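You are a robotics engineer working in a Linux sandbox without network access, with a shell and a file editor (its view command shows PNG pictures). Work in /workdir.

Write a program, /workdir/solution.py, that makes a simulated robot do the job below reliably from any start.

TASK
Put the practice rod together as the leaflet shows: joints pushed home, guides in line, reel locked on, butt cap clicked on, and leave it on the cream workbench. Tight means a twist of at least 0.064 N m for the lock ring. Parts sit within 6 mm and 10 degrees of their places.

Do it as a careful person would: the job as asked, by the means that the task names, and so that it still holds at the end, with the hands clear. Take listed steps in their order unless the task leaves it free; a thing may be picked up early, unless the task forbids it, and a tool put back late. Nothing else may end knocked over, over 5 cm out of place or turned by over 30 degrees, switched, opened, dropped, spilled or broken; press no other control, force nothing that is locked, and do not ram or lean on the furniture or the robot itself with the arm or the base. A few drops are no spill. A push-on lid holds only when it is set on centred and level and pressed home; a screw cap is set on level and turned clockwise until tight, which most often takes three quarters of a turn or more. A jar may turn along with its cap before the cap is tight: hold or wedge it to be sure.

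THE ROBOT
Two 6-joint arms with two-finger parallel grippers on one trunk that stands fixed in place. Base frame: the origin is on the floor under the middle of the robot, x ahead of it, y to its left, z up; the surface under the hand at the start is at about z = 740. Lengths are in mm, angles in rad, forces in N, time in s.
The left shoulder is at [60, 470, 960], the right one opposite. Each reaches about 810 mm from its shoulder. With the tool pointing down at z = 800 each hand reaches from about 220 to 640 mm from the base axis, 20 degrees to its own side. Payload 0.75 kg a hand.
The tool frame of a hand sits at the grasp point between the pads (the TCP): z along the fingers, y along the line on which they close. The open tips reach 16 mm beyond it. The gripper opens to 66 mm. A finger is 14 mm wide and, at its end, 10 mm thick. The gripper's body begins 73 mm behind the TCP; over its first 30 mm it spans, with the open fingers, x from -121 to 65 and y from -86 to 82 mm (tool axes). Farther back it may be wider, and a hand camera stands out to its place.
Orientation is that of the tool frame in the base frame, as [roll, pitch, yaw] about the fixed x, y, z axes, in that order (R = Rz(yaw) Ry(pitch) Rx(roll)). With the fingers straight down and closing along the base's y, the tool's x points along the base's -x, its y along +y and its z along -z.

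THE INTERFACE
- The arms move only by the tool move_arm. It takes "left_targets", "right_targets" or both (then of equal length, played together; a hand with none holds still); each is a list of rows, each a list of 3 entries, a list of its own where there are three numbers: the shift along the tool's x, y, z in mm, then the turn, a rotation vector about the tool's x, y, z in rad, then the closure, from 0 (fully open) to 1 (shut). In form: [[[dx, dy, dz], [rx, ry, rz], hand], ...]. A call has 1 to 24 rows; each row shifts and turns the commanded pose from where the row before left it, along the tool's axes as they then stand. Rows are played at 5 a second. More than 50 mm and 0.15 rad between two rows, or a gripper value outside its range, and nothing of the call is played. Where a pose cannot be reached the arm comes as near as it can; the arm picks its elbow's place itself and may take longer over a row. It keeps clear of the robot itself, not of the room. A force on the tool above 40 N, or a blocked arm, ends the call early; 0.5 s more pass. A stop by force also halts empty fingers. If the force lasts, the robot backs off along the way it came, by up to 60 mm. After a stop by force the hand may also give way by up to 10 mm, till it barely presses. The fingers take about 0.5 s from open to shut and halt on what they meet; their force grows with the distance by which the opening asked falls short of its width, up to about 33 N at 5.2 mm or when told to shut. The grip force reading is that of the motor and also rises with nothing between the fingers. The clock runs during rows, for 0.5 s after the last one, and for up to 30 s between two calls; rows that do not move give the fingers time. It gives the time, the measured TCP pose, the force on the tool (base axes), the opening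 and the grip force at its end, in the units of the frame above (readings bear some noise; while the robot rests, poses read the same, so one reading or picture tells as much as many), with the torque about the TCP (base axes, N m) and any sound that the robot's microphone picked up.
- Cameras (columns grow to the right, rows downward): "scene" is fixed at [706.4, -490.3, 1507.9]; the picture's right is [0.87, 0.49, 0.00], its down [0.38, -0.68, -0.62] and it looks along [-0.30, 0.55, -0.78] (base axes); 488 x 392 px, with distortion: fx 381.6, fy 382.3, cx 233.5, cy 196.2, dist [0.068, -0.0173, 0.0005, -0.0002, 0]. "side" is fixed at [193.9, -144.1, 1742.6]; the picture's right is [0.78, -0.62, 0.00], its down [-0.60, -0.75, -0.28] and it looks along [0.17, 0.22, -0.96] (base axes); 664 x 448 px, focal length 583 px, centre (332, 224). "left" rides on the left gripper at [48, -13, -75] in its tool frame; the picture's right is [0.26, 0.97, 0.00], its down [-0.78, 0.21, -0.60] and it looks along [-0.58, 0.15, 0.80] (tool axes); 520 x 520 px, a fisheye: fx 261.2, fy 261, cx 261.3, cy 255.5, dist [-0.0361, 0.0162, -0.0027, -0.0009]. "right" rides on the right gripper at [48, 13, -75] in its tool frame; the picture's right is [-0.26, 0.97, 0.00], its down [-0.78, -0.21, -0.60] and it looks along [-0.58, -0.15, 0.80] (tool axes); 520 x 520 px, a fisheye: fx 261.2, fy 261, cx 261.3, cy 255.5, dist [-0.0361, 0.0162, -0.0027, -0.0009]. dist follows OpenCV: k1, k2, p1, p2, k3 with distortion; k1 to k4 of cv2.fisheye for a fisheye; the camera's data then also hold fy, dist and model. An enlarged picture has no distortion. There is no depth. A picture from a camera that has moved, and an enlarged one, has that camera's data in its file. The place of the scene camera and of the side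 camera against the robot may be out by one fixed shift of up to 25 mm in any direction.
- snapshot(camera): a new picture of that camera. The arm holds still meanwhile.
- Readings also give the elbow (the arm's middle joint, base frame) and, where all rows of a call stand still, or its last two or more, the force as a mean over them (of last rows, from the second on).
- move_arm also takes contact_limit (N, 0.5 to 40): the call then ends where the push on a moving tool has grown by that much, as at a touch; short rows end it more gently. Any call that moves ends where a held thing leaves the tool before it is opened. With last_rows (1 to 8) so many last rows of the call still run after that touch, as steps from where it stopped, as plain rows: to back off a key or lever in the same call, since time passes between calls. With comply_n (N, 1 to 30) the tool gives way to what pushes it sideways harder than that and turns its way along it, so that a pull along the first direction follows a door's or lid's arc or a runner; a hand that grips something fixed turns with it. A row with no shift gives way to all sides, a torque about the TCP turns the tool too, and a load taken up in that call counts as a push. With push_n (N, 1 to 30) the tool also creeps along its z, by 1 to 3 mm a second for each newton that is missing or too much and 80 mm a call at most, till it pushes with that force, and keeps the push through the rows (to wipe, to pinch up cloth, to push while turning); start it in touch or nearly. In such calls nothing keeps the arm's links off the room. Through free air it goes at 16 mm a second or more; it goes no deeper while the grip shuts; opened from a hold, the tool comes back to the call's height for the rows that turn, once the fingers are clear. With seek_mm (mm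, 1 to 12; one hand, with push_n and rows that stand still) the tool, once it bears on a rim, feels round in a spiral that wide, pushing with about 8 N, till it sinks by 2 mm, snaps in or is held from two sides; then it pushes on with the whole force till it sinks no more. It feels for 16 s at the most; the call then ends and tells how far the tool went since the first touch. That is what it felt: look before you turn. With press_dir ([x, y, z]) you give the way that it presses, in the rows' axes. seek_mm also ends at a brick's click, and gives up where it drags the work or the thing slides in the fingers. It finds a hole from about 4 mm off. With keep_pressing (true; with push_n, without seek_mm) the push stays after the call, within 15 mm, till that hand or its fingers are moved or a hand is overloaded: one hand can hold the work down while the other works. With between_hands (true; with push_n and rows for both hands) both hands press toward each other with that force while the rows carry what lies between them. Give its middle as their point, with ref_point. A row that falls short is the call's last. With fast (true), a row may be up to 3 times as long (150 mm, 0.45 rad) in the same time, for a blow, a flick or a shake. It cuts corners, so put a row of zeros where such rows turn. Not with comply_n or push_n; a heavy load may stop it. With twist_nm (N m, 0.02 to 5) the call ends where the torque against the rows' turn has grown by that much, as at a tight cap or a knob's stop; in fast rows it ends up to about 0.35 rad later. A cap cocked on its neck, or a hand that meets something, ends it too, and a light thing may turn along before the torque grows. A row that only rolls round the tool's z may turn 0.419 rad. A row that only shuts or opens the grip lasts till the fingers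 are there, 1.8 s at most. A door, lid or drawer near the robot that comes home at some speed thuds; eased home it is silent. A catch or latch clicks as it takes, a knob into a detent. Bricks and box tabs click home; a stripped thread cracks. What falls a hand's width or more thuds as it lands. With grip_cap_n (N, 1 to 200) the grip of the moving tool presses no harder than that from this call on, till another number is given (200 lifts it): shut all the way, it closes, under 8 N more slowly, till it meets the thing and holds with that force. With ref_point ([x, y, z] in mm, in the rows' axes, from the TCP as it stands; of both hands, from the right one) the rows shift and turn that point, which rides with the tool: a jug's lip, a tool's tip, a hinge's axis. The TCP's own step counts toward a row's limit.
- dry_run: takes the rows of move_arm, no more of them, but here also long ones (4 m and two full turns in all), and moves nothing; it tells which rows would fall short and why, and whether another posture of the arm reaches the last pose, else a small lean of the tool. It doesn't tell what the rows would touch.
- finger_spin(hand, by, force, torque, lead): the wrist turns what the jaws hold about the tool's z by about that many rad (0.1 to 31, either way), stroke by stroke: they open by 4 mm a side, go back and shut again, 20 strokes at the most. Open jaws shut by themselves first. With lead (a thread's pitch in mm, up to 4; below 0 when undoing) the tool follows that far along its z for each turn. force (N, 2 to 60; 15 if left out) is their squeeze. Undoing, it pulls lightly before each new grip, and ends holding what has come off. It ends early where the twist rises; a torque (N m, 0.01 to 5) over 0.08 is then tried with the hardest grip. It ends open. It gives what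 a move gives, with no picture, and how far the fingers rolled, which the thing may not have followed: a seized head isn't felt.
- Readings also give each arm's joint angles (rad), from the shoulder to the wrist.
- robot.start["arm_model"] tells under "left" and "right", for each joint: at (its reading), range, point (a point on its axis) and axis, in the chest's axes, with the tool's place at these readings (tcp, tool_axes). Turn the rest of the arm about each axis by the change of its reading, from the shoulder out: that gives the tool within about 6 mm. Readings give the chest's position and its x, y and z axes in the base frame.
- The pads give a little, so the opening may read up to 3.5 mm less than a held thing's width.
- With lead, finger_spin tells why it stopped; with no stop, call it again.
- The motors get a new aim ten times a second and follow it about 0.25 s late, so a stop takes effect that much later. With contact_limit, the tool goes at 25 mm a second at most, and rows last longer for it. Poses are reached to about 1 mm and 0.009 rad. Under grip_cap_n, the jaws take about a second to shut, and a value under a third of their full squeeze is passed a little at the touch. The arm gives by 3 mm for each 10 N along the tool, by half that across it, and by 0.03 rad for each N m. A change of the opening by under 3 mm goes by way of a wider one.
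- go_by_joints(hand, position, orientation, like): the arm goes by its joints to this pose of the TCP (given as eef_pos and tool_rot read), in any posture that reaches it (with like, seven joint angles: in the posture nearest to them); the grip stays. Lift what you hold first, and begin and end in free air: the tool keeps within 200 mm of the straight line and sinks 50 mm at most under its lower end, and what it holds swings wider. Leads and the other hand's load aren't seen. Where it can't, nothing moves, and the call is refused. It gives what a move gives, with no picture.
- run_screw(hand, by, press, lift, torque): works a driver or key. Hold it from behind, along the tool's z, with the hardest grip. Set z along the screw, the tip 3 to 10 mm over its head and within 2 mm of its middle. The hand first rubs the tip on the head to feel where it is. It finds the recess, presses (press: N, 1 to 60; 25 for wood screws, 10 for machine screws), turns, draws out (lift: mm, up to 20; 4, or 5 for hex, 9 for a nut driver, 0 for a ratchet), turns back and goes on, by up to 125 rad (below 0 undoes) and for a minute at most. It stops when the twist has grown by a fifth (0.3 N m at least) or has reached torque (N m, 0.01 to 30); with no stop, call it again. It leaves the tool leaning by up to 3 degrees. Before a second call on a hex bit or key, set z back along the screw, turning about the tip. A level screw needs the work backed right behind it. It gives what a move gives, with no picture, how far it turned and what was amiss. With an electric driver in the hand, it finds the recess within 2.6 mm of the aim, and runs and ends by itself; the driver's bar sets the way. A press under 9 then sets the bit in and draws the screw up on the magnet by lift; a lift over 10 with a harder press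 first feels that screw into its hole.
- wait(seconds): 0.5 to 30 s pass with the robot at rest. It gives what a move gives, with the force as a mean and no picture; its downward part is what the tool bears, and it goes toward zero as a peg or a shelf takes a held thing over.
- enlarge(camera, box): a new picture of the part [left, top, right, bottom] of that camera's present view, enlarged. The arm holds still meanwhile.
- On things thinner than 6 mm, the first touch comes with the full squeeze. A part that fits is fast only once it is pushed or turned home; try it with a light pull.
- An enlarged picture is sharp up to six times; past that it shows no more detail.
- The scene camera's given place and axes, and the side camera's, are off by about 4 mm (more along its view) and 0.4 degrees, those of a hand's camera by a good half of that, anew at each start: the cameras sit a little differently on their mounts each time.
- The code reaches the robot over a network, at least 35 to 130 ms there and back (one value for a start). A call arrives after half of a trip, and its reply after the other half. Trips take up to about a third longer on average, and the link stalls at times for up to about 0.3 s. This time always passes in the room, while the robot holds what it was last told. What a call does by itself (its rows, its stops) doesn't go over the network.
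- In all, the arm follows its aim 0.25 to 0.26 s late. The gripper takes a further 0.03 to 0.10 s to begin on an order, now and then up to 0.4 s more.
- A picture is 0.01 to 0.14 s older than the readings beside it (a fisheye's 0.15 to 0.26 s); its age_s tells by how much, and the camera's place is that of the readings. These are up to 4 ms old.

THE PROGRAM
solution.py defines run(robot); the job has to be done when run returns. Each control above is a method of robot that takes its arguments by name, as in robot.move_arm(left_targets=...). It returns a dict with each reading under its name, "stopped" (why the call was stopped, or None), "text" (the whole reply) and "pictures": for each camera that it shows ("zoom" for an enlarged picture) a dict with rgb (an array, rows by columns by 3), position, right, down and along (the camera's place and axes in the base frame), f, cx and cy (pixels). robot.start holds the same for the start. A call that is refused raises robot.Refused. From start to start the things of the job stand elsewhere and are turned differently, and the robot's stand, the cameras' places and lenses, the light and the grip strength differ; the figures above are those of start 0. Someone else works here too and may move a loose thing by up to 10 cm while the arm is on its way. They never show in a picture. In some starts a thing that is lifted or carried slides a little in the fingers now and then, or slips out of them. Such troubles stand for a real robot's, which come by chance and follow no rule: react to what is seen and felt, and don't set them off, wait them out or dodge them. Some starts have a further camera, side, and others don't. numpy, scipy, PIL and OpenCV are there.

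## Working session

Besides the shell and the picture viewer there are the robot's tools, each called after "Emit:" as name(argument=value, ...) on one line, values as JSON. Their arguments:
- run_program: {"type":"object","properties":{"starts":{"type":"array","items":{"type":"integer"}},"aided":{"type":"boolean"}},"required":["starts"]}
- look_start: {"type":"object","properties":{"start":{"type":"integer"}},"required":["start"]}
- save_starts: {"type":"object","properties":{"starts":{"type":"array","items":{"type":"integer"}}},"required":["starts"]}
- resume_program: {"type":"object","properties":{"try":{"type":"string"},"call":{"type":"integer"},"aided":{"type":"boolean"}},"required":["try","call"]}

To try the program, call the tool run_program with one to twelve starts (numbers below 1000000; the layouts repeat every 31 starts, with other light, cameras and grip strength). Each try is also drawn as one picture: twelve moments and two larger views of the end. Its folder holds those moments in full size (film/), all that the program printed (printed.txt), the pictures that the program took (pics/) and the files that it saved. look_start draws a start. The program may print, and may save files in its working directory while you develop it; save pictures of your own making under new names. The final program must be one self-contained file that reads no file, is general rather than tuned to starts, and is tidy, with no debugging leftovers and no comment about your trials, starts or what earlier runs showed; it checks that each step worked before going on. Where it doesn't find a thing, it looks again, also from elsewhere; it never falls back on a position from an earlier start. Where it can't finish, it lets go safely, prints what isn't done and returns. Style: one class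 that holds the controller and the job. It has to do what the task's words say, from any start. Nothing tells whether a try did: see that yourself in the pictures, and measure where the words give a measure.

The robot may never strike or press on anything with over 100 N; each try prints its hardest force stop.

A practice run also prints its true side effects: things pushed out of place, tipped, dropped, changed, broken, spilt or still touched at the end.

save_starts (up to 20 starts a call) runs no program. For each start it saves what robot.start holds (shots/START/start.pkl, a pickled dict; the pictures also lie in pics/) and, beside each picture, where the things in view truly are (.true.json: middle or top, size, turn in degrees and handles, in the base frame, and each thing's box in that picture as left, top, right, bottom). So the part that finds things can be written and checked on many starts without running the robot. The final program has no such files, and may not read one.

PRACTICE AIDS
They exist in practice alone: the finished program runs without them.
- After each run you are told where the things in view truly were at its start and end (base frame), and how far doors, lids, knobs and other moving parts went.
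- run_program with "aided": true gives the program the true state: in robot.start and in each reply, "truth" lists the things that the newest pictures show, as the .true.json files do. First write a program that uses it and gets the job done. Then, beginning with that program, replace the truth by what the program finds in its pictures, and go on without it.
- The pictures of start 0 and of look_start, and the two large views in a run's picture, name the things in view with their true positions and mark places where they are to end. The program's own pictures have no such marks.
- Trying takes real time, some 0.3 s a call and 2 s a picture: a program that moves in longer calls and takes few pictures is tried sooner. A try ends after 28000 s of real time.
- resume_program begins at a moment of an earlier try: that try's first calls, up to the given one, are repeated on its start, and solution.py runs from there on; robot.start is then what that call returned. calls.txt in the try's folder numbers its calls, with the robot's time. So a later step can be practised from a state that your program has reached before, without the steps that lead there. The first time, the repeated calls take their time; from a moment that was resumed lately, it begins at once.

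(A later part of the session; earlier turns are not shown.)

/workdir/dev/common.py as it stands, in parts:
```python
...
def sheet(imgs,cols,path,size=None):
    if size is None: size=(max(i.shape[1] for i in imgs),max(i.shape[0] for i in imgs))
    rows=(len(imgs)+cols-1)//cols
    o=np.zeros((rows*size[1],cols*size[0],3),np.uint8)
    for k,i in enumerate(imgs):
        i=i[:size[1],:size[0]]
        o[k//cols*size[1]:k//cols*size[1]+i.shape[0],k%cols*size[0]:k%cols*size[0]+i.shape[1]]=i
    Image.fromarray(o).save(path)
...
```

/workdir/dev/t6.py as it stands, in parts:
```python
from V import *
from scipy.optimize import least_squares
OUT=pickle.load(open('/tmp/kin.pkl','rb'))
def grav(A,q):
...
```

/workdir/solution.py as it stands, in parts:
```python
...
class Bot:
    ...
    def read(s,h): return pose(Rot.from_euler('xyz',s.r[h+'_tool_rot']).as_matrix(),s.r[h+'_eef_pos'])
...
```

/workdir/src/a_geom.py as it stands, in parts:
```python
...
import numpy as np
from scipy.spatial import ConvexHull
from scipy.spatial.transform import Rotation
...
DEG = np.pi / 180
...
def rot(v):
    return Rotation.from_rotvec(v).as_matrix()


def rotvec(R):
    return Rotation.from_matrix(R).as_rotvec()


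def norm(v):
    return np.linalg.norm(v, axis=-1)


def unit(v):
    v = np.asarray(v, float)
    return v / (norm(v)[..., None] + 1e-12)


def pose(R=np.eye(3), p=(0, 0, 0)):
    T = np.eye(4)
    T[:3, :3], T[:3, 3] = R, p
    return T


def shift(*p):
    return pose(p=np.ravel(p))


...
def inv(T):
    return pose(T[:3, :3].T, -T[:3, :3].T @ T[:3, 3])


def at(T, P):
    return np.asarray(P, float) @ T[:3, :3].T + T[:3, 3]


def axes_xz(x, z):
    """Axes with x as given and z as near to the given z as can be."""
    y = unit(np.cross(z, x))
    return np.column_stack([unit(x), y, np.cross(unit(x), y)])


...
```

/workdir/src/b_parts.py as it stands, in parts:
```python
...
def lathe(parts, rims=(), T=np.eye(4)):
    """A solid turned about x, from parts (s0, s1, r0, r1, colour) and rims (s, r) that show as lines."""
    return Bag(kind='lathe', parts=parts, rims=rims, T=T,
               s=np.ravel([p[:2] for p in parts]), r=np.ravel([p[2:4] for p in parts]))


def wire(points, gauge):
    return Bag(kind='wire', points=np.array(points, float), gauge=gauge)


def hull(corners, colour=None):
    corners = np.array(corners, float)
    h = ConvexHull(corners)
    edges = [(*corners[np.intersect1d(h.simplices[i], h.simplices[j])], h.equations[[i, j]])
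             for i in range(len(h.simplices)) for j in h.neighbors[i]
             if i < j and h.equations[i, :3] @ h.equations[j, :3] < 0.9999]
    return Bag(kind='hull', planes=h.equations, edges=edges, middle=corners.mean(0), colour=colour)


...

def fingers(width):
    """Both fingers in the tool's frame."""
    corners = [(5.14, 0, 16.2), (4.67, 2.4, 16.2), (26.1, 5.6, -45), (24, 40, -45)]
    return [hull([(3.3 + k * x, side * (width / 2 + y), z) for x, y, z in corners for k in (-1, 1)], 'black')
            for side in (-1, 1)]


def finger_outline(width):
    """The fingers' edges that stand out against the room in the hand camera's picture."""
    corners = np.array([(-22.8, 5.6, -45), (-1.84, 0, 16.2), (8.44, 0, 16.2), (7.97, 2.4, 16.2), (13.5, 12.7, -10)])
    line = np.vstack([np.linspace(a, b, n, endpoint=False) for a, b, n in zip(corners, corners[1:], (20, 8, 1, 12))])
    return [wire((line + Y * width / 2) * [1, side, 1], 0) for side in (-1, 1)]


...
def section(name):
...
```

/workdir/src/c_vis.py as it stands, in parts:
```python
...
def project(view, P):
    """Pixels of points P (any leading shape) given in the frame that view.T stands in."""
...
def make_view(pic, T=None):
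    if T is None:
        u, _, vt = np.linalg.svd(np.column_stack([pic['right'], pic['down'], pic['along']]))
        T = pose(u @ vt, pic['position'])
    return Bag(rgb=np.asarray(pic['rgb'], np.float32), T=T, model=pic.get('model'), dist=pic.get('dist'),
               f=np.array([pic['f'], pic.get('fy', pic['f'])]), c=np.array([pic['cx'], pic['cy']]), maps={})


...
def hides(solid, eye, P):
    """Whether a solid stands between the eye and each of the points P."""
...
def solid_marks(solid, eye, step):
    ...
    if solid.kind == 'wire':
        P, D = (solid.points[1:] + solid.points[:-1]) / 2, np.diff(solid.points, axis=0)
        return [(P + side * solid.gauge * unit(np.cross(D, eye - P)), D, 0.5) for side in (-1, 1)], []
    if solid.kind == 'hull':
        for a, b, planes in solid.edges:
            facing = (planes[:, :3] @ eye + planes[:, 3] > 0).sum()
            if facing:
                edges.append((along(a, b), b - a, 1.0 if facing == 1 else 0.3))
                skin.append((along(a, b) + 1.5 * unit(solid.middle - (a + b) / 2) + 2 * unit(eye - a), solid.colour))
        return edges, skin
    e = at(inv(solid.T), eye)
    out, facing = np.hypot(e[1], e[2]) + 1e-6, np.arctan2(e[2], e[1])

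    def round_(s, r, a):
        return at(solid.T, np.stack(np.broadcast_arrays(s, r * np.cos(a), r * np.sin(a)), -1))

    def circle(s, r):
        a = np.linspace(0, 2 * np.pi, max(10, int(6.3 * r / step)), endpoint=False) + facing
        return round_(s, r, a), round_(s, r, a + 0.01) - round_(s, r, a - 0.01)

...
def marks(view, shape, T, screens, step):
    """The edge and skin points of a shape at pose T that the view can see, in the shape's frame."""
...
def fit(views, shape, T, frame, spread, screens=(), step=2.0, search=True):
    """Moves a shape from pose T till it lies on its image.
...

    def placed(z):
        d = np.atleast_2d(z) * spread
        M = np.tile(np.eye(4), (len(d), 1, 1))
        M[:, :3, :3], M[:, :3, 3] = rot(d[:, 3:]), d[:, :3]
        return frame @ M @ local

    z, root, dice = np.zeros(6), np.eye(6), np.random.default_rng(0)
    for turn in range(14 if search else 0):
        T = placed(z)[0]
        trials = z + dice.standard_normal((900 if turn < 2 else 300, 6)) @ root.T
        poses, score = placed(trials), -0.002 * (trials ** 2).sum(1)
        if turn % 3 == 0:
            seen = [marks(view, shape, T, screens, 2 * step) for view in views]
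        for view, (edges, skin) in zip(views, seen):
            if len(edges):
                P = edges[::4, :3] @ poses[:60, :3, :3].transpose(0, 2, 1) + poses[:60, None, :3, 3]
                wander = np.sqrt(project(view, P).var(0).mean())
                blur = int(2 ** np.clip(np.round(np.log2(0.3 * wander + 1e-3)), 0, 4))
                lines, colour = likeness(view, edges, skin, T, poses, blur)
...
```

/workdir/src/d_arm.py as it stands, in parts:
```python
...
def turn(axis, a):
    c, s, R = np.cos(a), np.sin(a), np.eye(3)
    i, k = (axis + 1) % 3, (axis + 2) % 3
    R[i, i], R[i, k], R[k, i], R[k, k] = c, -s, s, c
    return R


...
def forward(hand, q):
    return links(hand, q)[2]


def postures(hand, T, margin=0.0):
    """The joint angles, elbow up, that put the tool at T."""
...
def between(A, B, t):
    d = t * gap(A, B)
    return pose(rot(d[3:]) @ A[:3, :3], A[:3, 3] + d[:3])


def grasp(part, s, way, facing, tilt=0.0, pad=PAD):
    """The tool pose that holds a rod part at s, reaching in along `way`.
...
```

```bash
cd /workdir/src && python3 - <<'EOF'
s=open('b_parts.py').read()
s=s.replace('''def fingers(width):''','''def placed(shape, T):
    """A copy of a shape, moved by T."""
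    return [lathe(s.parts, s.rims, T @ s.T) if s.kind == 'lathe' else
            wire(at(T, s.points), s.gauge) if s.kind == 'wire' else hull(at(T, s.corners), s.colour) for s in shape]


def fingers(width):''')
s=s.replace("middle=corners.mean(0), colour=colour)","corners=corners, colour=colour)")
open('b_parts.py','w').write(s)
s=open('c_vis.py').read()
s=s.replace("solid.middle","solid.corners.mean(0)").replace("def placed(z)","def poses_at(z)").replace("placed(z","poses_at(z").replace("placed(trials)","poses_at(trials)")
open('c_vis.py','w').write(s)
s=open('a_geom.py').read()
s=s.replace("from scipy.spatial import ConvexHull","from scipy.optimize import least_squares\nfrom scipy.spatial import ConvexHull")
open('a_geom.py','w').write(s)
EOF
cat > e_ctrl.py <<'EOF'


MOUNT = {'left': pose(rot([-0.5441, -0.4184, 1.2642]), [48, -13, -75.3]),
         'right': pose(rot([-0.4489, -0.582, 1.7593]), [48, 13, -75.3])}
DOWN = axes_xz(-X, -Z)
PARK = {h: pose(DOWN, [300, 380 * SIDE[h], 1020]) for h in HANDS}


class RodBuilder:
    """The controller of both arms, and the job."""

    def __init__(self, robot):
        self.robot = robot
        self.joints, self.width = {}, {}
        self.note(robot.start)
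        self.aim = dict(self.joints)
        self.offset = {h: np.zeros(6) for h in HANDS}
        self.lag = {h: np.array([[-3, -24, -9, -3, -3, -3], [3, 10, 6, 3, 3, 3]]) * 1e-3 for h in HANDS}
        self.trend = {h: np.zeros(6) for h in HANDS}
        self.closure = {h: 0.0 for h in HANDS}
        self.mount = dict(MOUNT)
        self.lens = robot.start['pictures']

    # ------------------------------------------------------------- moving

    def note(self, reply):
        self.reply = reply
        for h in HANDS:
            sign = np.array([-SIDE[h], 1, 1, -SIDE[h], 1, -SIDE[h]])
            self.joints[h] = np.array(reply[h + '_joint angles'])[[0, 1, 3, 4, 5, 6]] * sign
            self.width[h] = reply[h + '_width']

    def angles(self, hand):
        return self.joints[hand] + self.offset[hand]

    def tool(self, hand):
        return forward(hand, self.angles(hand))

    def posture(self, hand, T, near=None):
        near = self.angles(hand) if near is None else near
        found = postures(hand, T)
        if not found:
            raise RuntimeError(f'the {hand} hand cannot reach {T[:3, 3].round()}')
        return min(found, key=lambda q: abs(q - near).sum() + 2 * (q[4] < 0))

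    def path(self, hand, goal, straight, start=None):
        """Joint angles on the way to a pose or to given joint angles."""
        q = self.angles(hand) if start is None else start
        if not straight:
            return np.linspace(q, goal if goal.ndim == 1 else self.posture(hand, goal, q), 25)
        here, way = forward(hand, q), [q]
        for t in np.linspace(0, 1, 25)[1:]:
            way.append(min(postures(hand, between(here, goal, t)) or [way[-1]], key=lambda p: abs(p - way[-1]).sum()))
        return np.array(way)

    def rows(self, hand, way):
        """Rows that lead through the joint angles, each joint aimed ahead by what its friction holds it back."""
        rows, last, (low, high) = [], self.angles(hand), self.lag[hand]
        for q in way:
            self.trend[hand] = np.clip(self.trend[hand] + (q - last) / 0.0015, -1, 1)
            aim = q - self.offset[hand] + (high + low + self.trend[hand] * (high - low)) / 2
            step = inv(forward(hand, self.aim[hand])) @ forward(hand, aim)
            rows.append([step[:3, 3].tolist(), rotvec(step[:3, :3]).tolist(), self.closure[hand]])
            self.aim[hand], last = aim, q
        return rows

    def play(self, ways, rest=1, **options):
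        """Leads the hands through joint angles, one set a row. Gives the reason of a stop, if any."""
        count = len(next(iter(ways.values()))) + rest
        ways = {h: np.vstack([way] + [way[-1]] * rest) for h, way in ways.items()}
        before = dict(self.joints)
        for i in range(0, count, 24):
            rows = {h + '_targets': self.rows(h, way[i:i + 24]) for h, way in ways.items()}
            self.note(self.robot.move_arm(**rows, **options))
            lost = [h for h in ways if self.reply['stopped'] or abs(self.aim[h] - self.joints[h]).max() > 0.15]
            for h in lost:
                self.aim[h] = self.joints[h].copy()
            if lost:
                return self.reply['stopped'] or 'fell short'
        for h in ways if not options else ():
            for k in np.flatnonzero((abs(self.joints[h] - before[h]) > 0.015) & (abs(self.trend[h]) == 1)):
                side = int(self.trend[h][k] > 0)
                self.lag[h][side, k] += 0.3 * (self.aim[h][k] - self.joints[h][k] - self.lag[h][side, k])

    def move(self, goals, straight=True, step=22, swing=0.1, rest=1, **options):
        """Moves one or both hands; a row covers about `step` mm and `swing` rad at most."""
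        ways = {h: self.path(h, goal, straight) for h, goal in goals.items()}
        count = 2
        for h, way in ways.items():
            poses = [forward(h, q) for q in way]
            d = np.array([gap(a, b) for a, b in zip(poses, poses[1:])])
            count = max(count, 24 * norm(d[:, :3]).max() / step, 24 * norm(d[:, 3:]).max() / swing,
                        24 * abs(np.diff(way, axis=0)).max() / 0.2)
        t = np.linspace(0, 24, int(np.ceil(count)) + 1)[1:]
        return self.play({h: np.column_stack([np.interp(t, range(25), c) for c in way.T]) for h, way in ways.items()},
                         rest, **options)

    def grip(self, hand, width, rows=4, **options):
        """Opens or shuts the fingers while the arm stands."""
        self.closure[hand] = float(np.clip(1 - width / 66, 0, 1))
        self.note(self.robot.move_arm(**{hand + '_targets': [[[0, 0, 0], [0, 0, 0], self.closure[hand]]] * rows},
                                      **options))

    # ------------------------------------------------------------- seeing

    def eye(self, hand):
        return self.tool(hand) @ self.mount[hand]

    def look(self, hand, points=None):
        """A picture from a hand's camera: the whole of it, or the part about some points."""
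        if points is not None:
            uv = project(make_view(self.lens[hand], self.eye(hand)), np.array(points))
            half = max(44, np.ptp(uv, axis=0).max() / 2 + 12)
            if half < 130:
                u, v = np.clip((uv.min(0) + uv.max(0)) / 2, half, 520 - half)
                box = [float(x) for x in (u - half, v - half, u + half, v + half)]
                return make_view(self.robot.enlarge(camera=hand, box=box)['pictures']['zoom'], self.eye(hand))
        return make_view(self.robot.snapshot(camera=hand)['pictures'][hand], self.eye(hand))

    def screens(self):
        return [(self.tool(h), fingers(self.width[h])) for h in HANDS]

    def find_mount(self, hand):
        """Learns how the camera sits on the hand from where it sees the fingers."""
        view = self.look(hand)
        view.T = MOUNT[hand]
        seen = fit([view], finger_outline(self.width[hand]), np.eye(4), shift(view.T[:3, 3]),
                   (2.8, 2.2, 3.2, 0.2, 0.2, 0.2))
        self.mount[hand] = inv(seen.T) @ MOUNT[hand]
        return seen.edges > 0.75

    def sight_poses(self, hand, target, count):
        """Postures that show a target and together tell the most about the joints' zero errors."""
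        dice, choices = np.random.default_rng(1), []
        while len(choices) < 80:
            R = turn(1, dice.uniform(-1.5, 0.4)) @ turn(0, dice.uniform(-0.5, 0.5)) @ DOWN @ turn(2, dice.uniform(-2, 2))
            T = pose(R, dice.uniform((260, -170, 900), (480, 170, 1040)) + Y * max(0, SIDE[hand]) * 160)
            view = make_view(self.lens[hand], T @ self.mount[hand])
            clear = not any(hides(f, self.mount[hand][:3, 3], at(inv(T), [target]))[0] for f in fingers(40))
            steep = unit(view.T[:3, 3] - target)[2] > 0.45
            if clear and steep and norm(project(view, target) - view.c) < 160:
                choices += [q for q in postures(hand, T, 0.12) if q[4] > 0 and abs(q[3]) < 2.2]
        known, chosen = np.eye(6) * 1e-2, []
        gains = [np.column_stack([gap(forward(hand, q), forward(hand, q + d)) * [1, 1, 1, 200, 200, 200]
                                  for d in np.eye(6) * 1e-3]) for q in choices]
        for _ in range(count):
            i = max(range(len(choices)), key=lambda i: np.linalg.slogdet(known + gains[i].T @ gains[i])[1])
            known += gains[i].T @ gains.pop(i) if False else gains[i].T @ gains[i]
            gains.pop(i)
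            chosen.append(choices.pop(i))
        return sorted(chosen, key=lambda q: q[5])

    def find_offsets(self, shape, T, views=6):
        """Learns the joints' zero errors by looking at one standing thing from many postures."""
        seen = []
        corners = [(x, y, 0) for x in (-110, 110) for y in (-85, 85)]
        for hand in HANDS:
            for q in self.sight_poses(hand, T[:3, 3], views):
                self.move({hand: q}, straight=False, step=28, swing=0.11, rest=2)
                view = self.look(hand, at(T, corners))
                found = fit([view], shape, T, view.T, (8, 8, 8, 3, 3, 3), self.screens(), step=4)
                found = fit([view], shape, found.T, found.T, (4, 4, 4, 3, 3, 3), self.screens(), step=4)
                log('cal', hand, q, found.edges, found.colour, gap(T, found.T) * S6, view=view, shape=shape, T=found.T)
                if found.edges > 0.5:
                    seen.append((hand, self.joints[hand], inv(self.tool(hand)) @ found.T))
            self.move({hand: PARK[hand]}, straight=False, step=28, swing=0.11)

        def misfit(x):
            place = pose(turn(2, x[14]) @ T[:3, :3], T[:3, 3] + [x[12], x[13], 0])
            errors = [gap(forward(h, q + x[6 * HANDS.index(h):][:6]), place @ inv(M)) / [1.5, 1.5, 1.5, .007, .007, .007]
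                      for h, q, M in seen]
            return np.concatenate(errors + [x[:12] / np.tile([0.015, 0.015, 0.015, 0.04, 0.04, 0.04], 2)])

        best = least_squares(misfit, np.zeros(15), loss='soft_l1', f_scale=2, x_scale='jac')
        log('offsets', best.x[:12] / DEG, best.x[12:] / [1, 1, DEG], '\n', best.fun[:-12].reshape(-1, 6))
        self.offset = {'left': best.x[:6], 'right': best.x[6:12]}
        return pose(turn(2, best.x[14]) @ T[:3, :3], T[:3, 3] + [*best.x[12:14], 0])
EOF
sed -i 's/known += gains\[i\].T @ gains.pop(i) if False else gains\[i\].T @ gains\[i\]/known += gains[i].T @ gains[i]/' e_ctrl.py
cd ../dev && cat > dbg.py <<'EOF'


import pickle, os
np.set_printoptions(precision=2,suppress=True,linewidth=200)
S6=np.array([1,1,1,1/DEG,1/DEG,1/DEG]); _N=[0]; ME=[None]
def _draw(view,shape,T,screens=(),step=2.,im=None,col=(255,0,255)):
    if im is None: im=view.rgb.astype(np.uint8).copy()
    e,k=marks(view,shape,T,screens,step)
    for u in project(view,at(T,e[:,:3])): cv2.circle(im,tuple(int(round(x*16)) for x in u),12,col,-1,cv2.LINE_AA,4)
    return im
def log(*a,view=None,shape=None,T=None,more=()):
    t=''
    if view is not None:
        im=view.rgb.astype(np.uint8).copy()
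        for sh,TT in ([(shape,T)] if shape is not None else [])+list(more): im=_draw(view,sh,TT,ME[0].screens() if ME[0] else (),im=im)
        _N[0]+=1; t='[%d]'%_N[0]; cv2.imwrite('d%03d.jpg'%_N[0],im[...,::-1],[1,92])
        pickle.dump(dict(rgb=view.rgb.astype(np.uint8),T=view.T,model=view.model,dist=view.dist,f=view.f,c=view.c,fitT=T,more=[m[1] for m in more],tag=a[0],
                         tools={h:ME[0].tool(h) for h in HANDS},width=dict(ME[0].width)),open('d%03d.pkl'%_N[0],'wb'))
    with open('log.txt','a') as f: print('%6.1f'%ME[0].reply['clock'],t,*[('%.2f'%x if isinstance(x,(float,np.floating)) else x) for x in a],file=f)
SLOT={'yellow':(-68,1,'R'),'blue':(-34,1,'D'),'red':(0,1,'L'),'white':(34,-1,'L'),'green':(68,-1,'R')}
def slot(n):
    v,d,g=SLOT[n]; x=X*d; left=np.cross(Z,-x); z={'L':left,'R':-left,'D':-Z}[g]
    return pose(axes_xz(x,z),[-100*d,v,0])
def restT(t): return pose(rot(Z*np.radians(t['yaw'])),[*t['centre'][:2],764])
def TR(r): return {t['name']:t for t in r['truth']}
def state(b,tag,hs=HANDS):
    r=b.reply
    for h in hs: log(tag,h,'p',b.tool(h)[:3,3],'lag',(b.aim[h]-b.joints[h])*1e3,'F',r[h+'_force'],'w',r[h+'_width'],r[h+'_grasp_force'],r['stopped'] or '',r.get('sound',''))
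def overview(b,cam='side',P=(380,0,900),half=110):
    v=make_view(b.lens[cam]); u=project(v,np.array(P,float)); H,W=v.rgb.shape[:2]; hh=half*H/W
    u=np.clip(u,[half,hh],[W-half,H-hh])
    p=b.robot.enlarge(camera=cam,box=[float(x) for x in(u[0]-half,u[1]-hh,u[0]+half,u[1]+hh)])['pictures']['zoom']; log('overview',view=make_view(p))
EOF
cat > mk.sh <<'EOF'
#!/bin/bash
cd /workdir; cat src/[a-f]_*.py dev/dbg.py "dev/$1" > solution.py; python3 -c "import ast;ast.parse(open('/workdir/solution.py').read())"
EOF
chmod +x mk.sh; cat > d.py <<'EOF'
import sys,glob,cv2,numpy as np
from common import sheet
runs=sorted(glob.glob('/workdir/runs/*')); r=runs[int(sys.argv[1])] if sys.argv[1][0]=='-' else glob.glob('/workdir/runs/'+sys.argv[1]+'*')[0]
cols=int(sys.argv[2]); sc=float(sys.argv[3]); idx=[]; ims=[]
for a in sys.argv[4:]:
    if '-' in a: x,y=a.split('-'); idx+=range(int(x),int(y)+1)
    else: idx.append(int(a))
for i in idx:
    im=cv2.imread(f'{r}/d{i:03d}.jpg')
    if im is None: continue
    im=cv2.resize(im[...,::-1],None,fx=sc,fy=sc,interpolation=cv2.INTER_AREA if sc<1 else cv2.INTER_CUBIC); cv2.putText(im,str(i),(5,20),0,.7,(0,255,255),2); ims.append(im)
sheet(ims,cols,'/workdir/v/s1.png')
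EOF
cat > e6.py <<'EOF'
def rodpose(p,gamma,x=Y):
    return pose(axes_xz(x,pitch(gamma)),p)
def pitch(a): return np.array([np.sin(a*DEG),0,-np.cos(a*DEG)])
def see(b,h,name,T,spread,tag,pts=None,frame=None):
    v=b.look(h,pts); sh=section(name); f=fit([v],sh,T,T@shift(100,0,0) if frame is None else frame,spread,b.screens())
    log(tag,h,name,f.edges,f.colour,'d',gap(T,f.T)*S6,'doubt',f.doubt,view=v,shape=sh,T=f.T); return f.T
def pick(b,name,S,s,tilt):
    G=lambda S:grasp(S,s,-Z,-1,tilt*DEG)
    b.closure['left']=0
    b.move({'left':shift(0,0,130)@G(S)},straight=False,step=28)
    b.move({'left':shift(0,0,45)@G(S)},rest=2)
    S=see(b,'left',name,S,(3,3,3,4,1,1),'pick1')
    b.grip('left',28)
    b.move({'left':shift(0,0,18)@G(S)},step=10,rest=2); log('err',gap(shift(0,0,18)@G(S),b.tool('left'))*S6)
    S=see(b,'left',name,S,(1.5,1.5,1.5,2,.5,.5),'pick2')
    b.move({'left':G(S)},step=5,rest=2); log('err',gap(G(S),b.tool('left'))*S6)
    S=see(b,'left',name,S,(1.5,1.5,1.5,2,.5,.5),'pick3')
    H=inv(b.tool('left'))@S; log('before closing',at(H,s*X)-PAD)
    b.grip('left',0); state(b,'closed',['left'])
    b.move({'left':shift(0,0,40)@b.tool('left')},step=8); state(b,'lifted',['left'])
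    T=b.tool('left'); S=see(b,'left',name,T@H,(1.5,1.5,1.5,2,2,2),'held',frame=T@shift(PAD)); H=inv(T)@S; log('held at',at(H,s*X)-PAD,H[:3,0])
    b.move({'left':shift(0,0,120)@b.tool('left')})
    return H
def run(robot):
    b=RodBuilder(robot); ME[0]=b
    b.move(PARK,straight=False,step=28)
    for h in HANDS: log(h,b.find_mount(h),b.mount[h][:3,3])
    ALL=sum([placed(section(n),slot(n)) for n in SLOT],[])
    R0=b.find_offsets(ALL,restT(TR(robot.start)['section rest']))
    pickle.dump((b.offset,b.mount,b.lag,b.aim,R0),open('cal.pkl','wb')); log('calibrated',b.lag)
    H=pick(b,'red',R0@slot('red'),78,0)
    P=rodpose([400,-110,960],180)
    b.move({'left':P@inv(H)},straight=False); state(b,'presented')
    P=b.tool('left')@H; G=grasp(P,155,pitch(-20),1,15*DEG)
    b.move({'right':G@shift(0,0,-150)},straight=False); state(b,'right ready')
    b.move({'right':G@shift(0,0,-45)},rest=2); state(b,'right near')
    P=see(b,'right','red',P,(3,3,3,3,2,2),'over1'); overview(b); overview(b,'scene')
    G=grasp(P,155,pitch(-20),1,15*DEG)
    b.grip('right',30)
    b.move({'right':G},step=8,rest=2); state(b,'right in')
    P=see(b,'right','red',P,(1.5,1.5,1.5,2,1,1),'over2'); log('before closing',at(inv(b.tool('right'))@P,155*X)-PAD)
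    overview(b); overview(b,'scene')
    b.grip('right',0); state(b,'both')
    b.grip('left',30); state(b,'left open')
    b.move({'left':b.tool('left')@shift(0,0,-60)}); state(b,'left back')
    see(b,'right','red',P,(1.5,1.5,1.5,2,2,2),'after'); see(b,'left','red',P,(3,3,3,5,2,2),'after')
EOF
./mk.sh e6.py
```

```text
(no output)
```

Emit:
run_program(starts=[0,5], aided=true)

```text
start 0: the program crashed; ended at 126 s after 49 calls; force stops 0; side effects: practice tip is still touched; picture: runs/011_start0/film.png
truly, at the start (base frame, mm): cream workbench top [525.0, -20.0, 740.0], turned -90.0 degrees; red-banded rod section middle [388.0, 137.0, 764.0], turned -57.0 degrees; yellow-banded rod section middle [335.0, 105.0, 764.0], turned 118.0 degrees; green-banded rod section middle [447.0, 168.0, 765.0], turned -61.0 degrees; blue-banded rod section middle [362.0, 120.0, 758.0], turned 30.0 degrees; white-banded rod section middle [427.0, 157.0, 766.0], turned 121.0 degrees; cork-gripped butt section middle [570.0, -181.0, 766.0], turned -88.0 degrees; small fly reel middle [468.0, -103.0, 758.0], turned 153.0 degrees; lock ring middle [570.0, 69.0, 748.0], turned 116.0 degrees; butt cap middle [418.0, -268.0, 750.0], turned 110.0 degrees; section rest middle [391.0, 137.0, 754.0], turned -60.0 degrees; blue small fly reel spool middle [461.0, -106.0, 775.0], turned to 0.0 degrees (shut 0.0, open 360.0); blue small fly reel drag knob middle [461.0, -104.0, 743.0], turned to 0.0 degrees (shut 0.0, open 300.0); grip rest middle [569.0, -171.0, 752.0], turned -88.0 degrees; leaflet middle [733.0, -76.0, 873.0], turned -94.0 degrees
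truly, at the end (base frame, mm): cream workbench top [525.0, -20.0, 740.0], turned -90.0 degrees; red-banded rod section middle [408.0, -10.0, 958.0], turned 3.0 degrees; yellow-banded rod section middle [335.0, 105.0, 764.0], turned 118.0 degrees; green-banded rod section middle [447.0, 168.0, 765.0], turned -61.0 degrees; blue-banded rod section middle [362.0, 120.0, 758.0], turned 30.0 degrees; white-banded rod section middle [427.0, 157.0, 766.0], turned 121.0 degrees; cork-gripped butt section middle [570.0, -181.0, 766.0], turned -88.0 degrees; small fly reel middle [468.0, -103.0, 758.0], turned 153.0 degrees; lock ring middle [570.0, 69.0, 748.0], turned 116.0 degrees; butt cap middle [418.0, -268.0, 750.0], turned 110.0 degrees; blue small fly reel spool middle [461.0, -106.0, 775.0], turned to 0.0 degrees (shut 0.0, open 360.0); section rest middle [391.0, 137.0, 754.0], turned -60.0 degrees; grip rest middle [569.0, -171.0, 752.0], turned -88.0 degrees; leaflet middle [733.0, -76.0, 873.0], turned -94.0 degrees
truly, parts that move: blue small fly reel spool turns from 0 (shut) to 360 (open) degrees: 0 at the start, 0 to 0 on the way, 0 at the end; blue small fly reel drag knob turns from 0 (shut) to 300 (open) degrees: 0 at the start, 0 to 0 on the way, 0 at the end
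Traceback (most recent call last):
  File "solution.py", line 740, in run
    b.move({'right':G@shift(0,0,-150)},straight=False); state(b,'right ready')
    ~~~~~~^^^^^^^^^^^^^^^^^^^^^^^^^^^^^^^^^^^^^^^^^^^^
  File "solution.py", line 583, in move
    ways = {h: self.path(h, goal, straight) for h, goal in goals.items()}
               ~~~~~~~~~^^^^^^^^^^^^^^^^^^^
  File "solution.py", line 546, in path
    return np.linspace(q, goal if goal.ndim == 1 else self.posture(hand, goal, q), 25)
                                                      ~~~~~~~~~~~~^^^^^^^^^^^^^^^
  File "solution.py", line 539, in posture
    raise RuntimeError(f'the {hand} hand cannot reach {T[:3, 3].round()}')
RuntimeError: the right hand cannot reach [ 453.    4. 1097.]

start 5: the program crashed; ended at 129 s after 48 calls; force stops 0; side effects: practice tip is still touched; picture: runs/011_start5/film.png
truly, at the start (base frame, mm): cream workbench top [675.0, -20.0, 740.0], turned -90.0 degrees; red-banded rod section middle [539.0, 255.0, 764.0], turned -79.0 degrees; yellow-banded rod section middle [479.0, 244.0, 764.0], turned 97.0 degrees; green-banded rod section middle [605.0, 262.0, 765.0], turned -82.0 degrees; blue-banded rod section middle [509.0, 248.0, 758.0], turned 8.0 degrees; white-banded rod section middle [583.0, 259.0, 766.0], turned 100.0 degrees; cork-gripped butt section middle [687.0, -274.0, 766.0], turned -74.0 degrees; small fly reel middle [588.0, -67.0, 758.0], turned 130.0 degrees; lock ring middle [452.0, -265.0, 748.0], turned -102.0 degrees; butt cap middle [469.0, -72.0, 750.0], turned 49.0 degrees; section rest middle [542.0, 253.0, 754.0], turned -82.0 degrees; blue small fly reel spool middle [581.0, -67.0, 775.0], turned to 0.0 degrees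 (shut 0.0, open 360.0)
truly, at the end (base frame, mm): cream workbench top [675.0, -20.0, 740.0], turned -90.0 degrees; red-banded rod section middle [403.0, -18.0, 961.0], turned -2.0 degrees; yellow-banded rod section middle [479.0, 244.0, 764.0], turned 97.0 degrees; green-banded rod section middle [605.0, 262.0, 765.0], turned -82.0 degrees; blue-banded rod section middle [509.0, 248.0, 758.0], turned 8.0 degrees; white-banded rod section middle [583.0, 259.0, 766.0], turned 100.0 degrees; cork-gripped butt section middle [687.0, -274.0, 766.0], turned -74.0 degrees; small fly reel middle [588.0, -67.0, 758.0], turned 130.0 degrees; lock ring middle [452.0, -265.0, 748.0], turned -102.0 degrees; butt cap middle [469.0, -72.0, 750.0], turned 49.0 degrees; blue small fly reel spool middle [581.0, -67.0, 775.0], turned to 0.0 degrees (shut 0.0, open 360.0); section rest middle [542.0, 253.0, 754.0], turned -82.0 degrees; grip rest middle [685.0, -264.0, 752.0], turned -74.0 degrees
truly, parts that move: blue small fly reel spool turns from 0 (shut) to 360 (open) degrees: 0 at the start, 0 to 0 on the way, 0 at the end; blue small fly reel drag knob turns from 0 (shut) to 300 (open) degrees: 0 at the start, 0 to 0 on the way, 0 at the end
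Traceback (most recent call last):
  File "solution.py", line 740, in run
    b.move({'right':G@shift(0,0,-150)},straight=False); state(b,'right ready')
    ~~~~~~^^^^^^^^^^^^^^^^^^^^^^^^^^^^^^^^^^^^^^^^^^^^
  File "solution.py", line 583, in move
    ways = {h: self.path(h, goal, straight) for h, goal in goals.items()}
               ~~~~~~~~~^^^^^^^^^^^^^^^^^^^
  File "solution.py", line 546, in path
    return np.linspace(q, goal if goal.ndim == 1 else self.posture(hand, goal, q), 25)
                                                      ~~~~~~~~~~~~^^^^^^^^^^^^^^^
  File "solution.py", line 539, in posture
    raise RuntimeError(f'the {hand} hand cannot reach {T[:3, 3].round()}')
RuntimeError: the right hand cannot reach [ 451.   -0. 1100.]
```

```bash
cd /workdir; cat runs/011_start0/log.txt; grep -v ' cal ' runs/011_start5/log.txt; cd dev; python3 d.py 011_start0 4 .9 2 5 8 11 13-16
```

```text
   3.4  left True [ 43.61 -10.97 -69.82]
   3.4  right True [ 46.71  13.36 -74.9 ]
   9.5 [1] cal left [-1.27  0.74  1.1   0.72  1.36 -2.89] 0.74 0.53 [-2.33  8.34 -0.85  1.72  2.1  -0.72]
  13.7 [2] cal left [-1.44  0.42  1.9   1.28  1.12 -2.84] 0.77 0.43 [ 2.01 12.65  0.6   2.67  0.63  1.69]
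  20.4 [3] cal left [-0.32  0.36  1.52 -0.47  1.22 -1.8 ] 0.78 0.67 [-1.12 -2.88  6.33 -2.33 -0.61 -1.53]
  25.1 [4] cal left [-0.85  0.37  1.45 -0.44  1.15 -1.71] 0.83 0.63 [ 1.54 -6.06 -0.83  0.16  0.19 -1.54]
  29.2 [5] cal left [-0.45  0.26  1.59 -0.44  1.12 -1.39] 0.82 0.65 [-1.2  -2.73  3.78 -1.51 -0.08 -1.9 ]
  43.7 [6] cal left [-1.03  0.36  1.81  0.89  0.52  2.72] 0.84 0.61 [ 3.83  7.25  0.2   2.23 -0.11 -0.04]
  66.7 [7] cal right [ 1.53  0.82  1.12 -1.32  1.31 -2.59] 0.90 0.51 [-6.32 18.8   9.59  2.76 -1.18  1.69]
  76.1 [8] cal right [ 0.62  0.2   1.62  0.51  1.15 -0.82] 0.82 0.64 [ 5.34 -2.58 -9.63 -1.03 -1.25 -0.87]
  79.2 [9] cal right [ 0.73  0.62  1.15  0.44  1.33 -0.77] 0.85 0.68 [ 4.81 -0.45 -8.58 -0.93 -1.74 -0.94]
  82.7 [10] cal right [ 0.9   0.83  0.75  0.25  1.23 -0.43] 0.90 0.58 [ 2.87  2.8  -4.23 -0.13 -1.55 -1.28]
  87.9 [11] cal right [ 1.42  0.19  2.05 -1.17  1.    0.17] 0.73 0.51 [-7.95 18.52 11.94  1.82 -1.16  1.49]
  91.5 [12] cal right [ 1.37  0.36  1.73 -1.29  0.68  0.29] 0.92 0.39 [-7.62 17.12  5.58  2.47 -0.38  1.13]
  99.6  offsets [-0.99 -0.63  0.93  1.56 -0.86 -3.25 -0.74 -0.44  0.49  1.85  0.85 -2.09] [-3.82 -1.24  0.13] 
 [[-0.06 -0.8  -0.45  0.65 -0.32  0.95]
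 [-1.82  0.48 -0.57  0.11 -0.54 -1.11]
 [ 0.17 -1.05 -0.52  1.86  0.57 -0.42]
 [ 0.68  2.35  1.54 -3.3   0.08 -0.61]
 [-0.15 -0.63 -0.24  0.78 -0.36  0.43]
 [ 0.57  1.2   0.39 -1.25  0.27  0.5 ]
 [-0.98  0.52 -0.99 -1.49 -0.09 -0.09]
 [ 2.36 -0.9   1.36 -0.74  1.32 -0.07]
 [ 1.37 -0.49  0.73 -1.14  1.57 -0.19]
 [ 0.59  0.14  0.64 -0.85  1.06  0.06]
 [-0.76 -0.86  0.42  0.18  0.75 -0.28]
 [-2.08  0.76  1.44 -2.34  0.22  0.59]]
  99.6  calibrated {'left': array([[-0.  , -0.02, -0.01,  0.  , -0.01, -0.  ],
       [-0.  ,  0.01,  0.01, -0.  ,  0.  ,  0.01]]), 'right': array([[ 0.  , -0.01, -0.01,  0.  , -0.01, -0.  ],
       [ 0.  ,  0.01,  0.  , -0.  ,  0.  ,  0.01]])}
 104.9 [13] pick1 left red 0.87 0.55 d [ 1.59 -0.69  4.09  0.61  0.48 -0.18] doubt [0.13 0.27 0.04 3.42 0.05 0.21]
 108.5  err [ 0.96 -1.08  1.06 -0.16 -0.28  0.49]
 108.5 [14] pick2 left red 0.85 0.59 d [-0.09 -0.92  0.18  0.15  0.14  0.2 ] doubt [0.12 0.18 0.03 1.86 0.03 0.15]
 110.8  err [ 0.76 -0.71  0.78 -0.08  0.01 -0.15]
 110.8 [15] pick3 left red 0.85 0.58 d [-0.41  0.11  1.45  0.13  0.33  0.07] doubt [0.09 0.14 0.03 1.76 0.03 0.13]
 110.8  before closing [ 1.32 -0.52 -0.27]
 112.8  closed left p [381.11 149.44 773.12] lag [-1.33 10.49  0.84 -4.91 -9.81  4.14] F [-6.6, 6.2, 4.0] w 2.20 32.70  
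 114.8  lifted left p [380.07 151.31 809.36] lag [ -0.76 -28.91  -8.15  -5.55   2.67   7.22] F [0.4, -0.7, -7.0] w 2.20 33.00  
 114.8 [16] held left red 0.84 0.33 d [ 0.12  0.28  0.35 -0.   -0.04 -0.12] doubt [0.1  0.05 0.24 2.   0.21 0.05]
 114.8  held at [ 1.51 -0.43 -0.64] [-1.    0.    0.01]
 126.2  presented left p [397.58 -24.25 956.32] lag [ -6.35   6.48 -10.65  -1.04  -1.49   7.25] F [-3.5, 15.9, 4.1] w 2.20 32.60  
 126.2  presented right p [ 290.16 -380.42 1022.49] lag [ 10.72   3.01  -4.44 -12.24   0.73  12.44] F [2.4, 1.4, -0.7] w 66.00 0.10  
   3.8  left True [ 50.34 -12.06 -78.27]
   3.8  right True [ 46.14  13.69 -76.1 ]
 102.7  offsets [-1.95  0.15 -0.12  6.75 -0.08  1.15  0.55 -0.4   0.3   0.26 -1.87  3.29] [-0.1   4.18  1.  ] 
 [[ 1.11 -2.24 -0.82  1.86  1.38  0.9 ]
 [ 0.66  0.91  0.57 -0.91  2.09 -0.14]
 [ 0.17  2.27  0.02 -1.25  0.91  0.1 ]
 [-1.51 -0.61 -2.48  0.39 -0.32  0.46]
 [-0.49 -1.31  2.36  0.27  1.41 -0.26]
 [-0.18 -0.4   1.89  0.1   1.56 -0.7 ]
 [-0.6   2.29  1.37 -3.25  0.98 -2.2 ]
 [ 1.09 -0.78 -0.06 -0.    0.89 -0.39]
 [ 1.08 -0.54 -0.87  0.2   0.53 -0.32]
 [-0.58  0.87  0.32 -1.9  -0.36 -0.13]
 [ 0.04  1.65  1.53 -1.42  1.   -0.93]
 [-0.77 -1.3   0.14 -0.3   1.15  0.26]]
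 102.7  calibrated {'left': array([[-0.  , -0.02, -0.01, -0.  , -0.01, -0.  ],
       [ 0.  ,  0.01,  0.01, -0.  ,  0.  ,  0.  ]]), 'right': array([[ 0.  , -0.02, -0.  , -0.  , -0.01, -0.  ],
       [ 0.  ,  0.01,  0.01, -0.  ,  0.  ,  0.01]])}
 108.5 [13] pick1 left red 0.91 0.53 d [ 1.36 -0.44  5.6   1.31 -0.09 -0.18] doubt [0.11 0.26 0.04 3.42 0.06 0.22]
 112.4  err [-0.11 -2.56  0.46 -0.15 -0.13 -0.25]
 112.4 [14] pick2 left red 0.93 0.51 d [-0.43  0.06  0.23  0.09  0.09  0.16] doubt [0.1  0.19 0.04 1.87 0.04 0.17]
 114.6  err [-0.4  -1.37  0.15 -0.11  0.23 -0.21]
 114.6 [15] pick3 left red 0.88 0.58 d [ 0.28  0.14 -1.39 -0.38 -0.12  0.  ] doubt [0.09 0.16 0.03 1.81 0.03 0.15]
 114.6  before closing [1.37 0.92 1.02]
 116.6  closed left p [539.14 274.7  772.52] lag [  3.11   4.21   8.6   -0.53 -10.54   3.46] F [1.2, 0.2, 4.1] w 2.20 31.70  
 118.6  lifted left p [537.76 275.48 804.3 ] lag [  1.64 -36.17  -2.03  -1.95  -0.92   5.56] F [-3.8, 1.6, -7.1] w 2.20 31.60  
 118.6 [16] held left red 0.76 0.30 d [-0.8  -0.24 -4.43 -3.86 -0.7  -0.45] doubt [0.14 0.07 0.39 1.99 0.39 0.1 ]
 118.6  held at [ 1.32 -0.53  0.14] [-1.   -0.01 -0.07]
 129.0  presented left p [395.59 -28.34 959.55] lag [-3.42  0.87 15.68  1.58 -7.44 -5.94] F [1.0, -3.0, 2.2] w 2.20 32.10  
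 129.0  presented right p [ 299.71 -374.24 1021.72] lag [  4.81  -3.19  -1.66 -13.66   3.08   3.51] F [4.1, 1.4, 0.0] w 66.10 0.10  
```

View /workdir/v/s1.png

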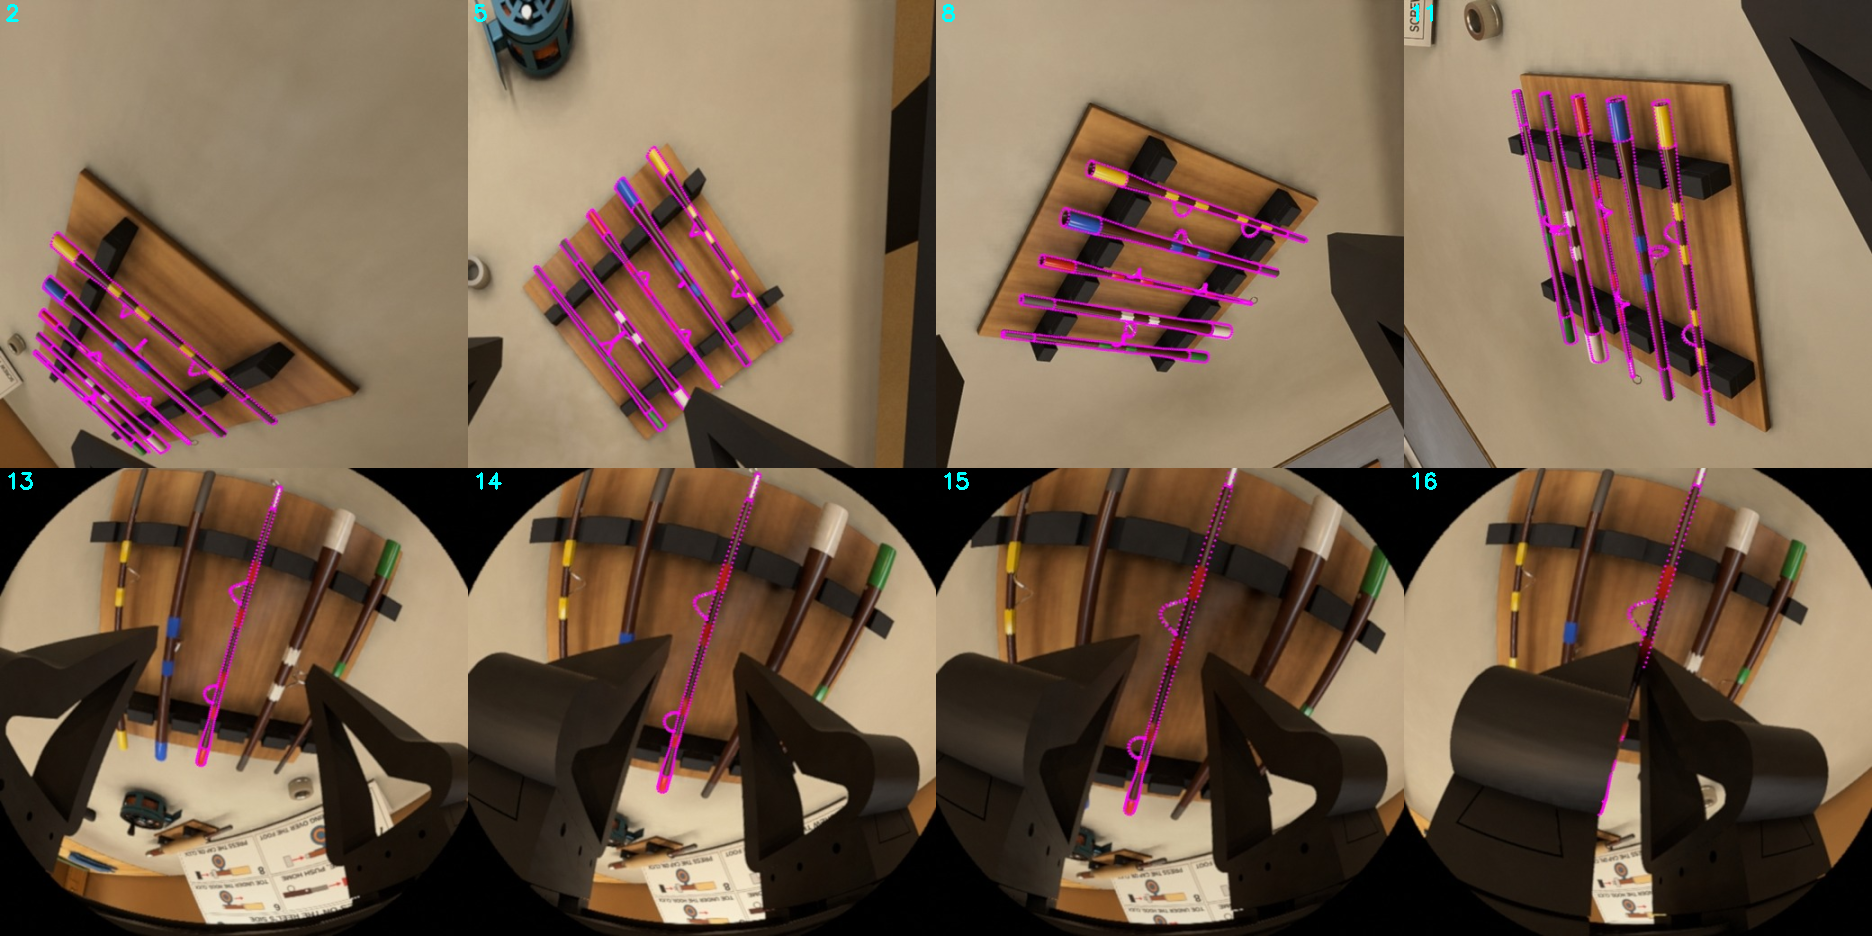

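```bash
cd /workdir/dev
cat >> dbg.py <<'EOF'
import base64, zlib
class Count:
    def __init__(s,r,n=0): s.r=r; s.n=n; s.start=r.start; s.Refused=r.Refused
    def __getattr__(s,k):
        f=getattr(s.r,k)
        def g(**kw):
            s.n+=1; o=f(**kw)
            with open('texts.txt','a') as t: print(s.n,k,{a:b for a,b in kw.items() if 'targets' not in a},'\n'.join(l for l in o['text'].split('\n') if not l.startswith(('left_','right_','chest','truth')))[:400].replace('\n',' | '),file=t)
            return o
        return g
def ckpt(b,name,**extra):
    d={k:v for k,v in b.__dict__.items() if k not in('robot','reply','lens')}
    d['lens']={c:{**p,'rgb':np.zeros_like(p['rgb'])} for c,p in b.lens.items()}
    open(f'ck_{name}_{b.robot.n}.b64','w').write(base64.b64encode(zlib.compress(pickle.dumps((d,extra,b.robot.n)))).decode()); log('CKPT',name,b.robot.n)
def begin(robot):
    if CK:
        d,extra,n=pickle.loads(zlib.decompress(base64.b64decode(CK)))
        b=RodBuilder.__new__(RodBuilder); b.__dict__.update(d); b.robot=Count(robot,n); b.note(robot.start); ME[0]=b; return b,Bag(**extra)
    b=RodBuilder(Count(robot)); ME[0]=b; return b,None
EOF
cat > mk.sh <<'EOF'
#!/bin/bash
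cd /workdir; cat src/[a-f]_*.py dev/dbg.py > solution.py
if [ -n "$2" ]; then echo "CK='$(cat $2)'" >> solution.py; else echo "CK=None" >> solution.py; fi
cat $(for f in ${1//,/ }; do echo dev/$f; done) >> solution.py; python3 -c "import ast;ast.parse(open('/workdir/solution.py').read())"
EOF
sed -n '1,/^def run/p' e6.py | head -n -1 > x1.py; cat >> x1.py <<'EOF'
def handover(b,name,H,P,pr,s=155):
    b.move({'left':P@inv(H)},straight=False); state(b,'presented',['left'])
    P=b.tool('left')@H; G=grasp(P,s,pitch(pr),1,15*DEG); b.closure['right']=.4
    b.move({'right':G@shift(0,-0,-90)},straight=False)
    b.move({'right':G@shift(0,0,-30)},rest=2); state(b,'right near',['right'])
    P=see(b,'right',name,P,(4,4,4,3,2,2),'over1')
    G=grasp(P,s,pitch(pr),1,15*DEG)
    b.grip('right',26)
    b.move({'right':G},step=8,rest=2); state(b,'right in',['right'])
    P=see(b,'right',name,P,(1.5,1.5,1.5,2,1,1),'over2'); HR=inv(b.tool('right'))@P; log('before closing',at(HR,s*X)-PAD,HR[:3,0])
    overview(b,P=at(P,s*X))
    b.grip('right',0); state(b,'both')
    b.grip('left',30); state(b,'left open')
    b.move({'left':b.tool('left')@shift(0,0,-30)}); state(b,'left back')
    see(b,'left',name,P,(3,3,3,5,2,2),'after')
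    T=b.tool('right'); P=see(b,'right',name,T@HR,(1.5,1.5,1.5,2,2,2),'after',frame=T@shift(PAD))
    b.move({'left':b.tool('left')@shift(0,0,-50)})
    return inv(T)@P
def sight(b,holder,mover,na,nb,bel,tag,wide=1):
    N=[];E=[];out=[]
    for c in (holder,mover):
        A=b.tool(holder)@bel[c][0]; B=b.tool(mover)@bel[c][1]
        v=b.look(c,[at(A,168*X),at(B,32*X)])
        sa,sb=section(na),section(nb)
        fa=fit([v],sa,A,A@shift(185,0,0),np.array((1.5,1.5,1.5,.1,1.5,1.5))*(wide if c!=holder else 1),b.screens(),step=1)
        fb=fit([v],sb,B,B@shift(15,0,0),np.array((1.5,1.5,1.5,.1,1.5,1.5))*(wide if c==holder else 1),b.screens(),step=1)
        bel[c]=[inv(b.tool(holder))@fa.T,inv(b.tool(mover))@fb.T]
        m=at(fa.T,200*X); ax=fa.T[:3,0]; n=unit(np.cross(ax,m-v.T[:3,3])); d=fb.T[:3,3]-m
        log(tag,c,'q %.2f %.2f n %d %d'%(fa.edges,fb.edges,fa.count,fb.count),'rel',d,'dir',(fb.T[:3,0]-ax)/DEG,'n',n,view=v,shape=sa,T=fa.T,more=[(sb,fb.T)])
        N.append(n); E.append((n@d,n@fb.T[:3,0])); out.append((ax,ax@d))
    ax,along=out[0]; sol=np.linalg.solve(np.array(N+[ax]),np.array(E+[(0,0)]))
    log(tag,'=> along',along,'lateral',sol[:,0],'dir',sol[:,1]/DEG)
    return ax,along,sol[:,0],sol[:,1]
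EOF
cat > e7.py <<'EOF'
def run(robot):
    b,k=begin(robot)
    b.move(PARK,straight=False,step=28)
    for h in HANDS: log(h,b.find_mount(h),b.mount[h][:3,3])
    ALL=sum([placed(section(n),slot(n)) for n in SLOT],[])
    R0=b.find_offsets(ALL,restT(TR(robot.start)['section rest']))
    ckpt(b,'cal',R0=R0)
    H=pick(b,'red',R0@slot('red'),78,0)
    HR=handover(b,'red',H,rodpose([350,-130,930],190),0)
    A=rodpose([380,-230,920],-90)
    b.move({'right':A@inv(HR)},straight=False); state(b,'holder',['right'])
    b.move({'left':pose(axes_xz(-Y,-Z),[380,150,1000])},straight=False)
    HL=pick(b,'yellow',R0@slot('yellow'),78,22)
    A=b.tool('right')@HR
    b.move({'left':A@shift(260,0,0)@inv(HL)},straight=False)
    b.move({'left':A@shift(208,0,0)@inv(HL)},step=10,rest=2); state(b,'near')
    ckpt(b,'near',R0=R0,HR=HR,HL=HL)
    overview(b)
    bel={c:[HR,HL] for c in HANDS}
    sight(b,'right','left','red','yellow',bel,'j',2.5)
    b.look('left'); b.look('right')
EOF
./mk.sh x1.py,e7.py
```

```text
(no output)
```

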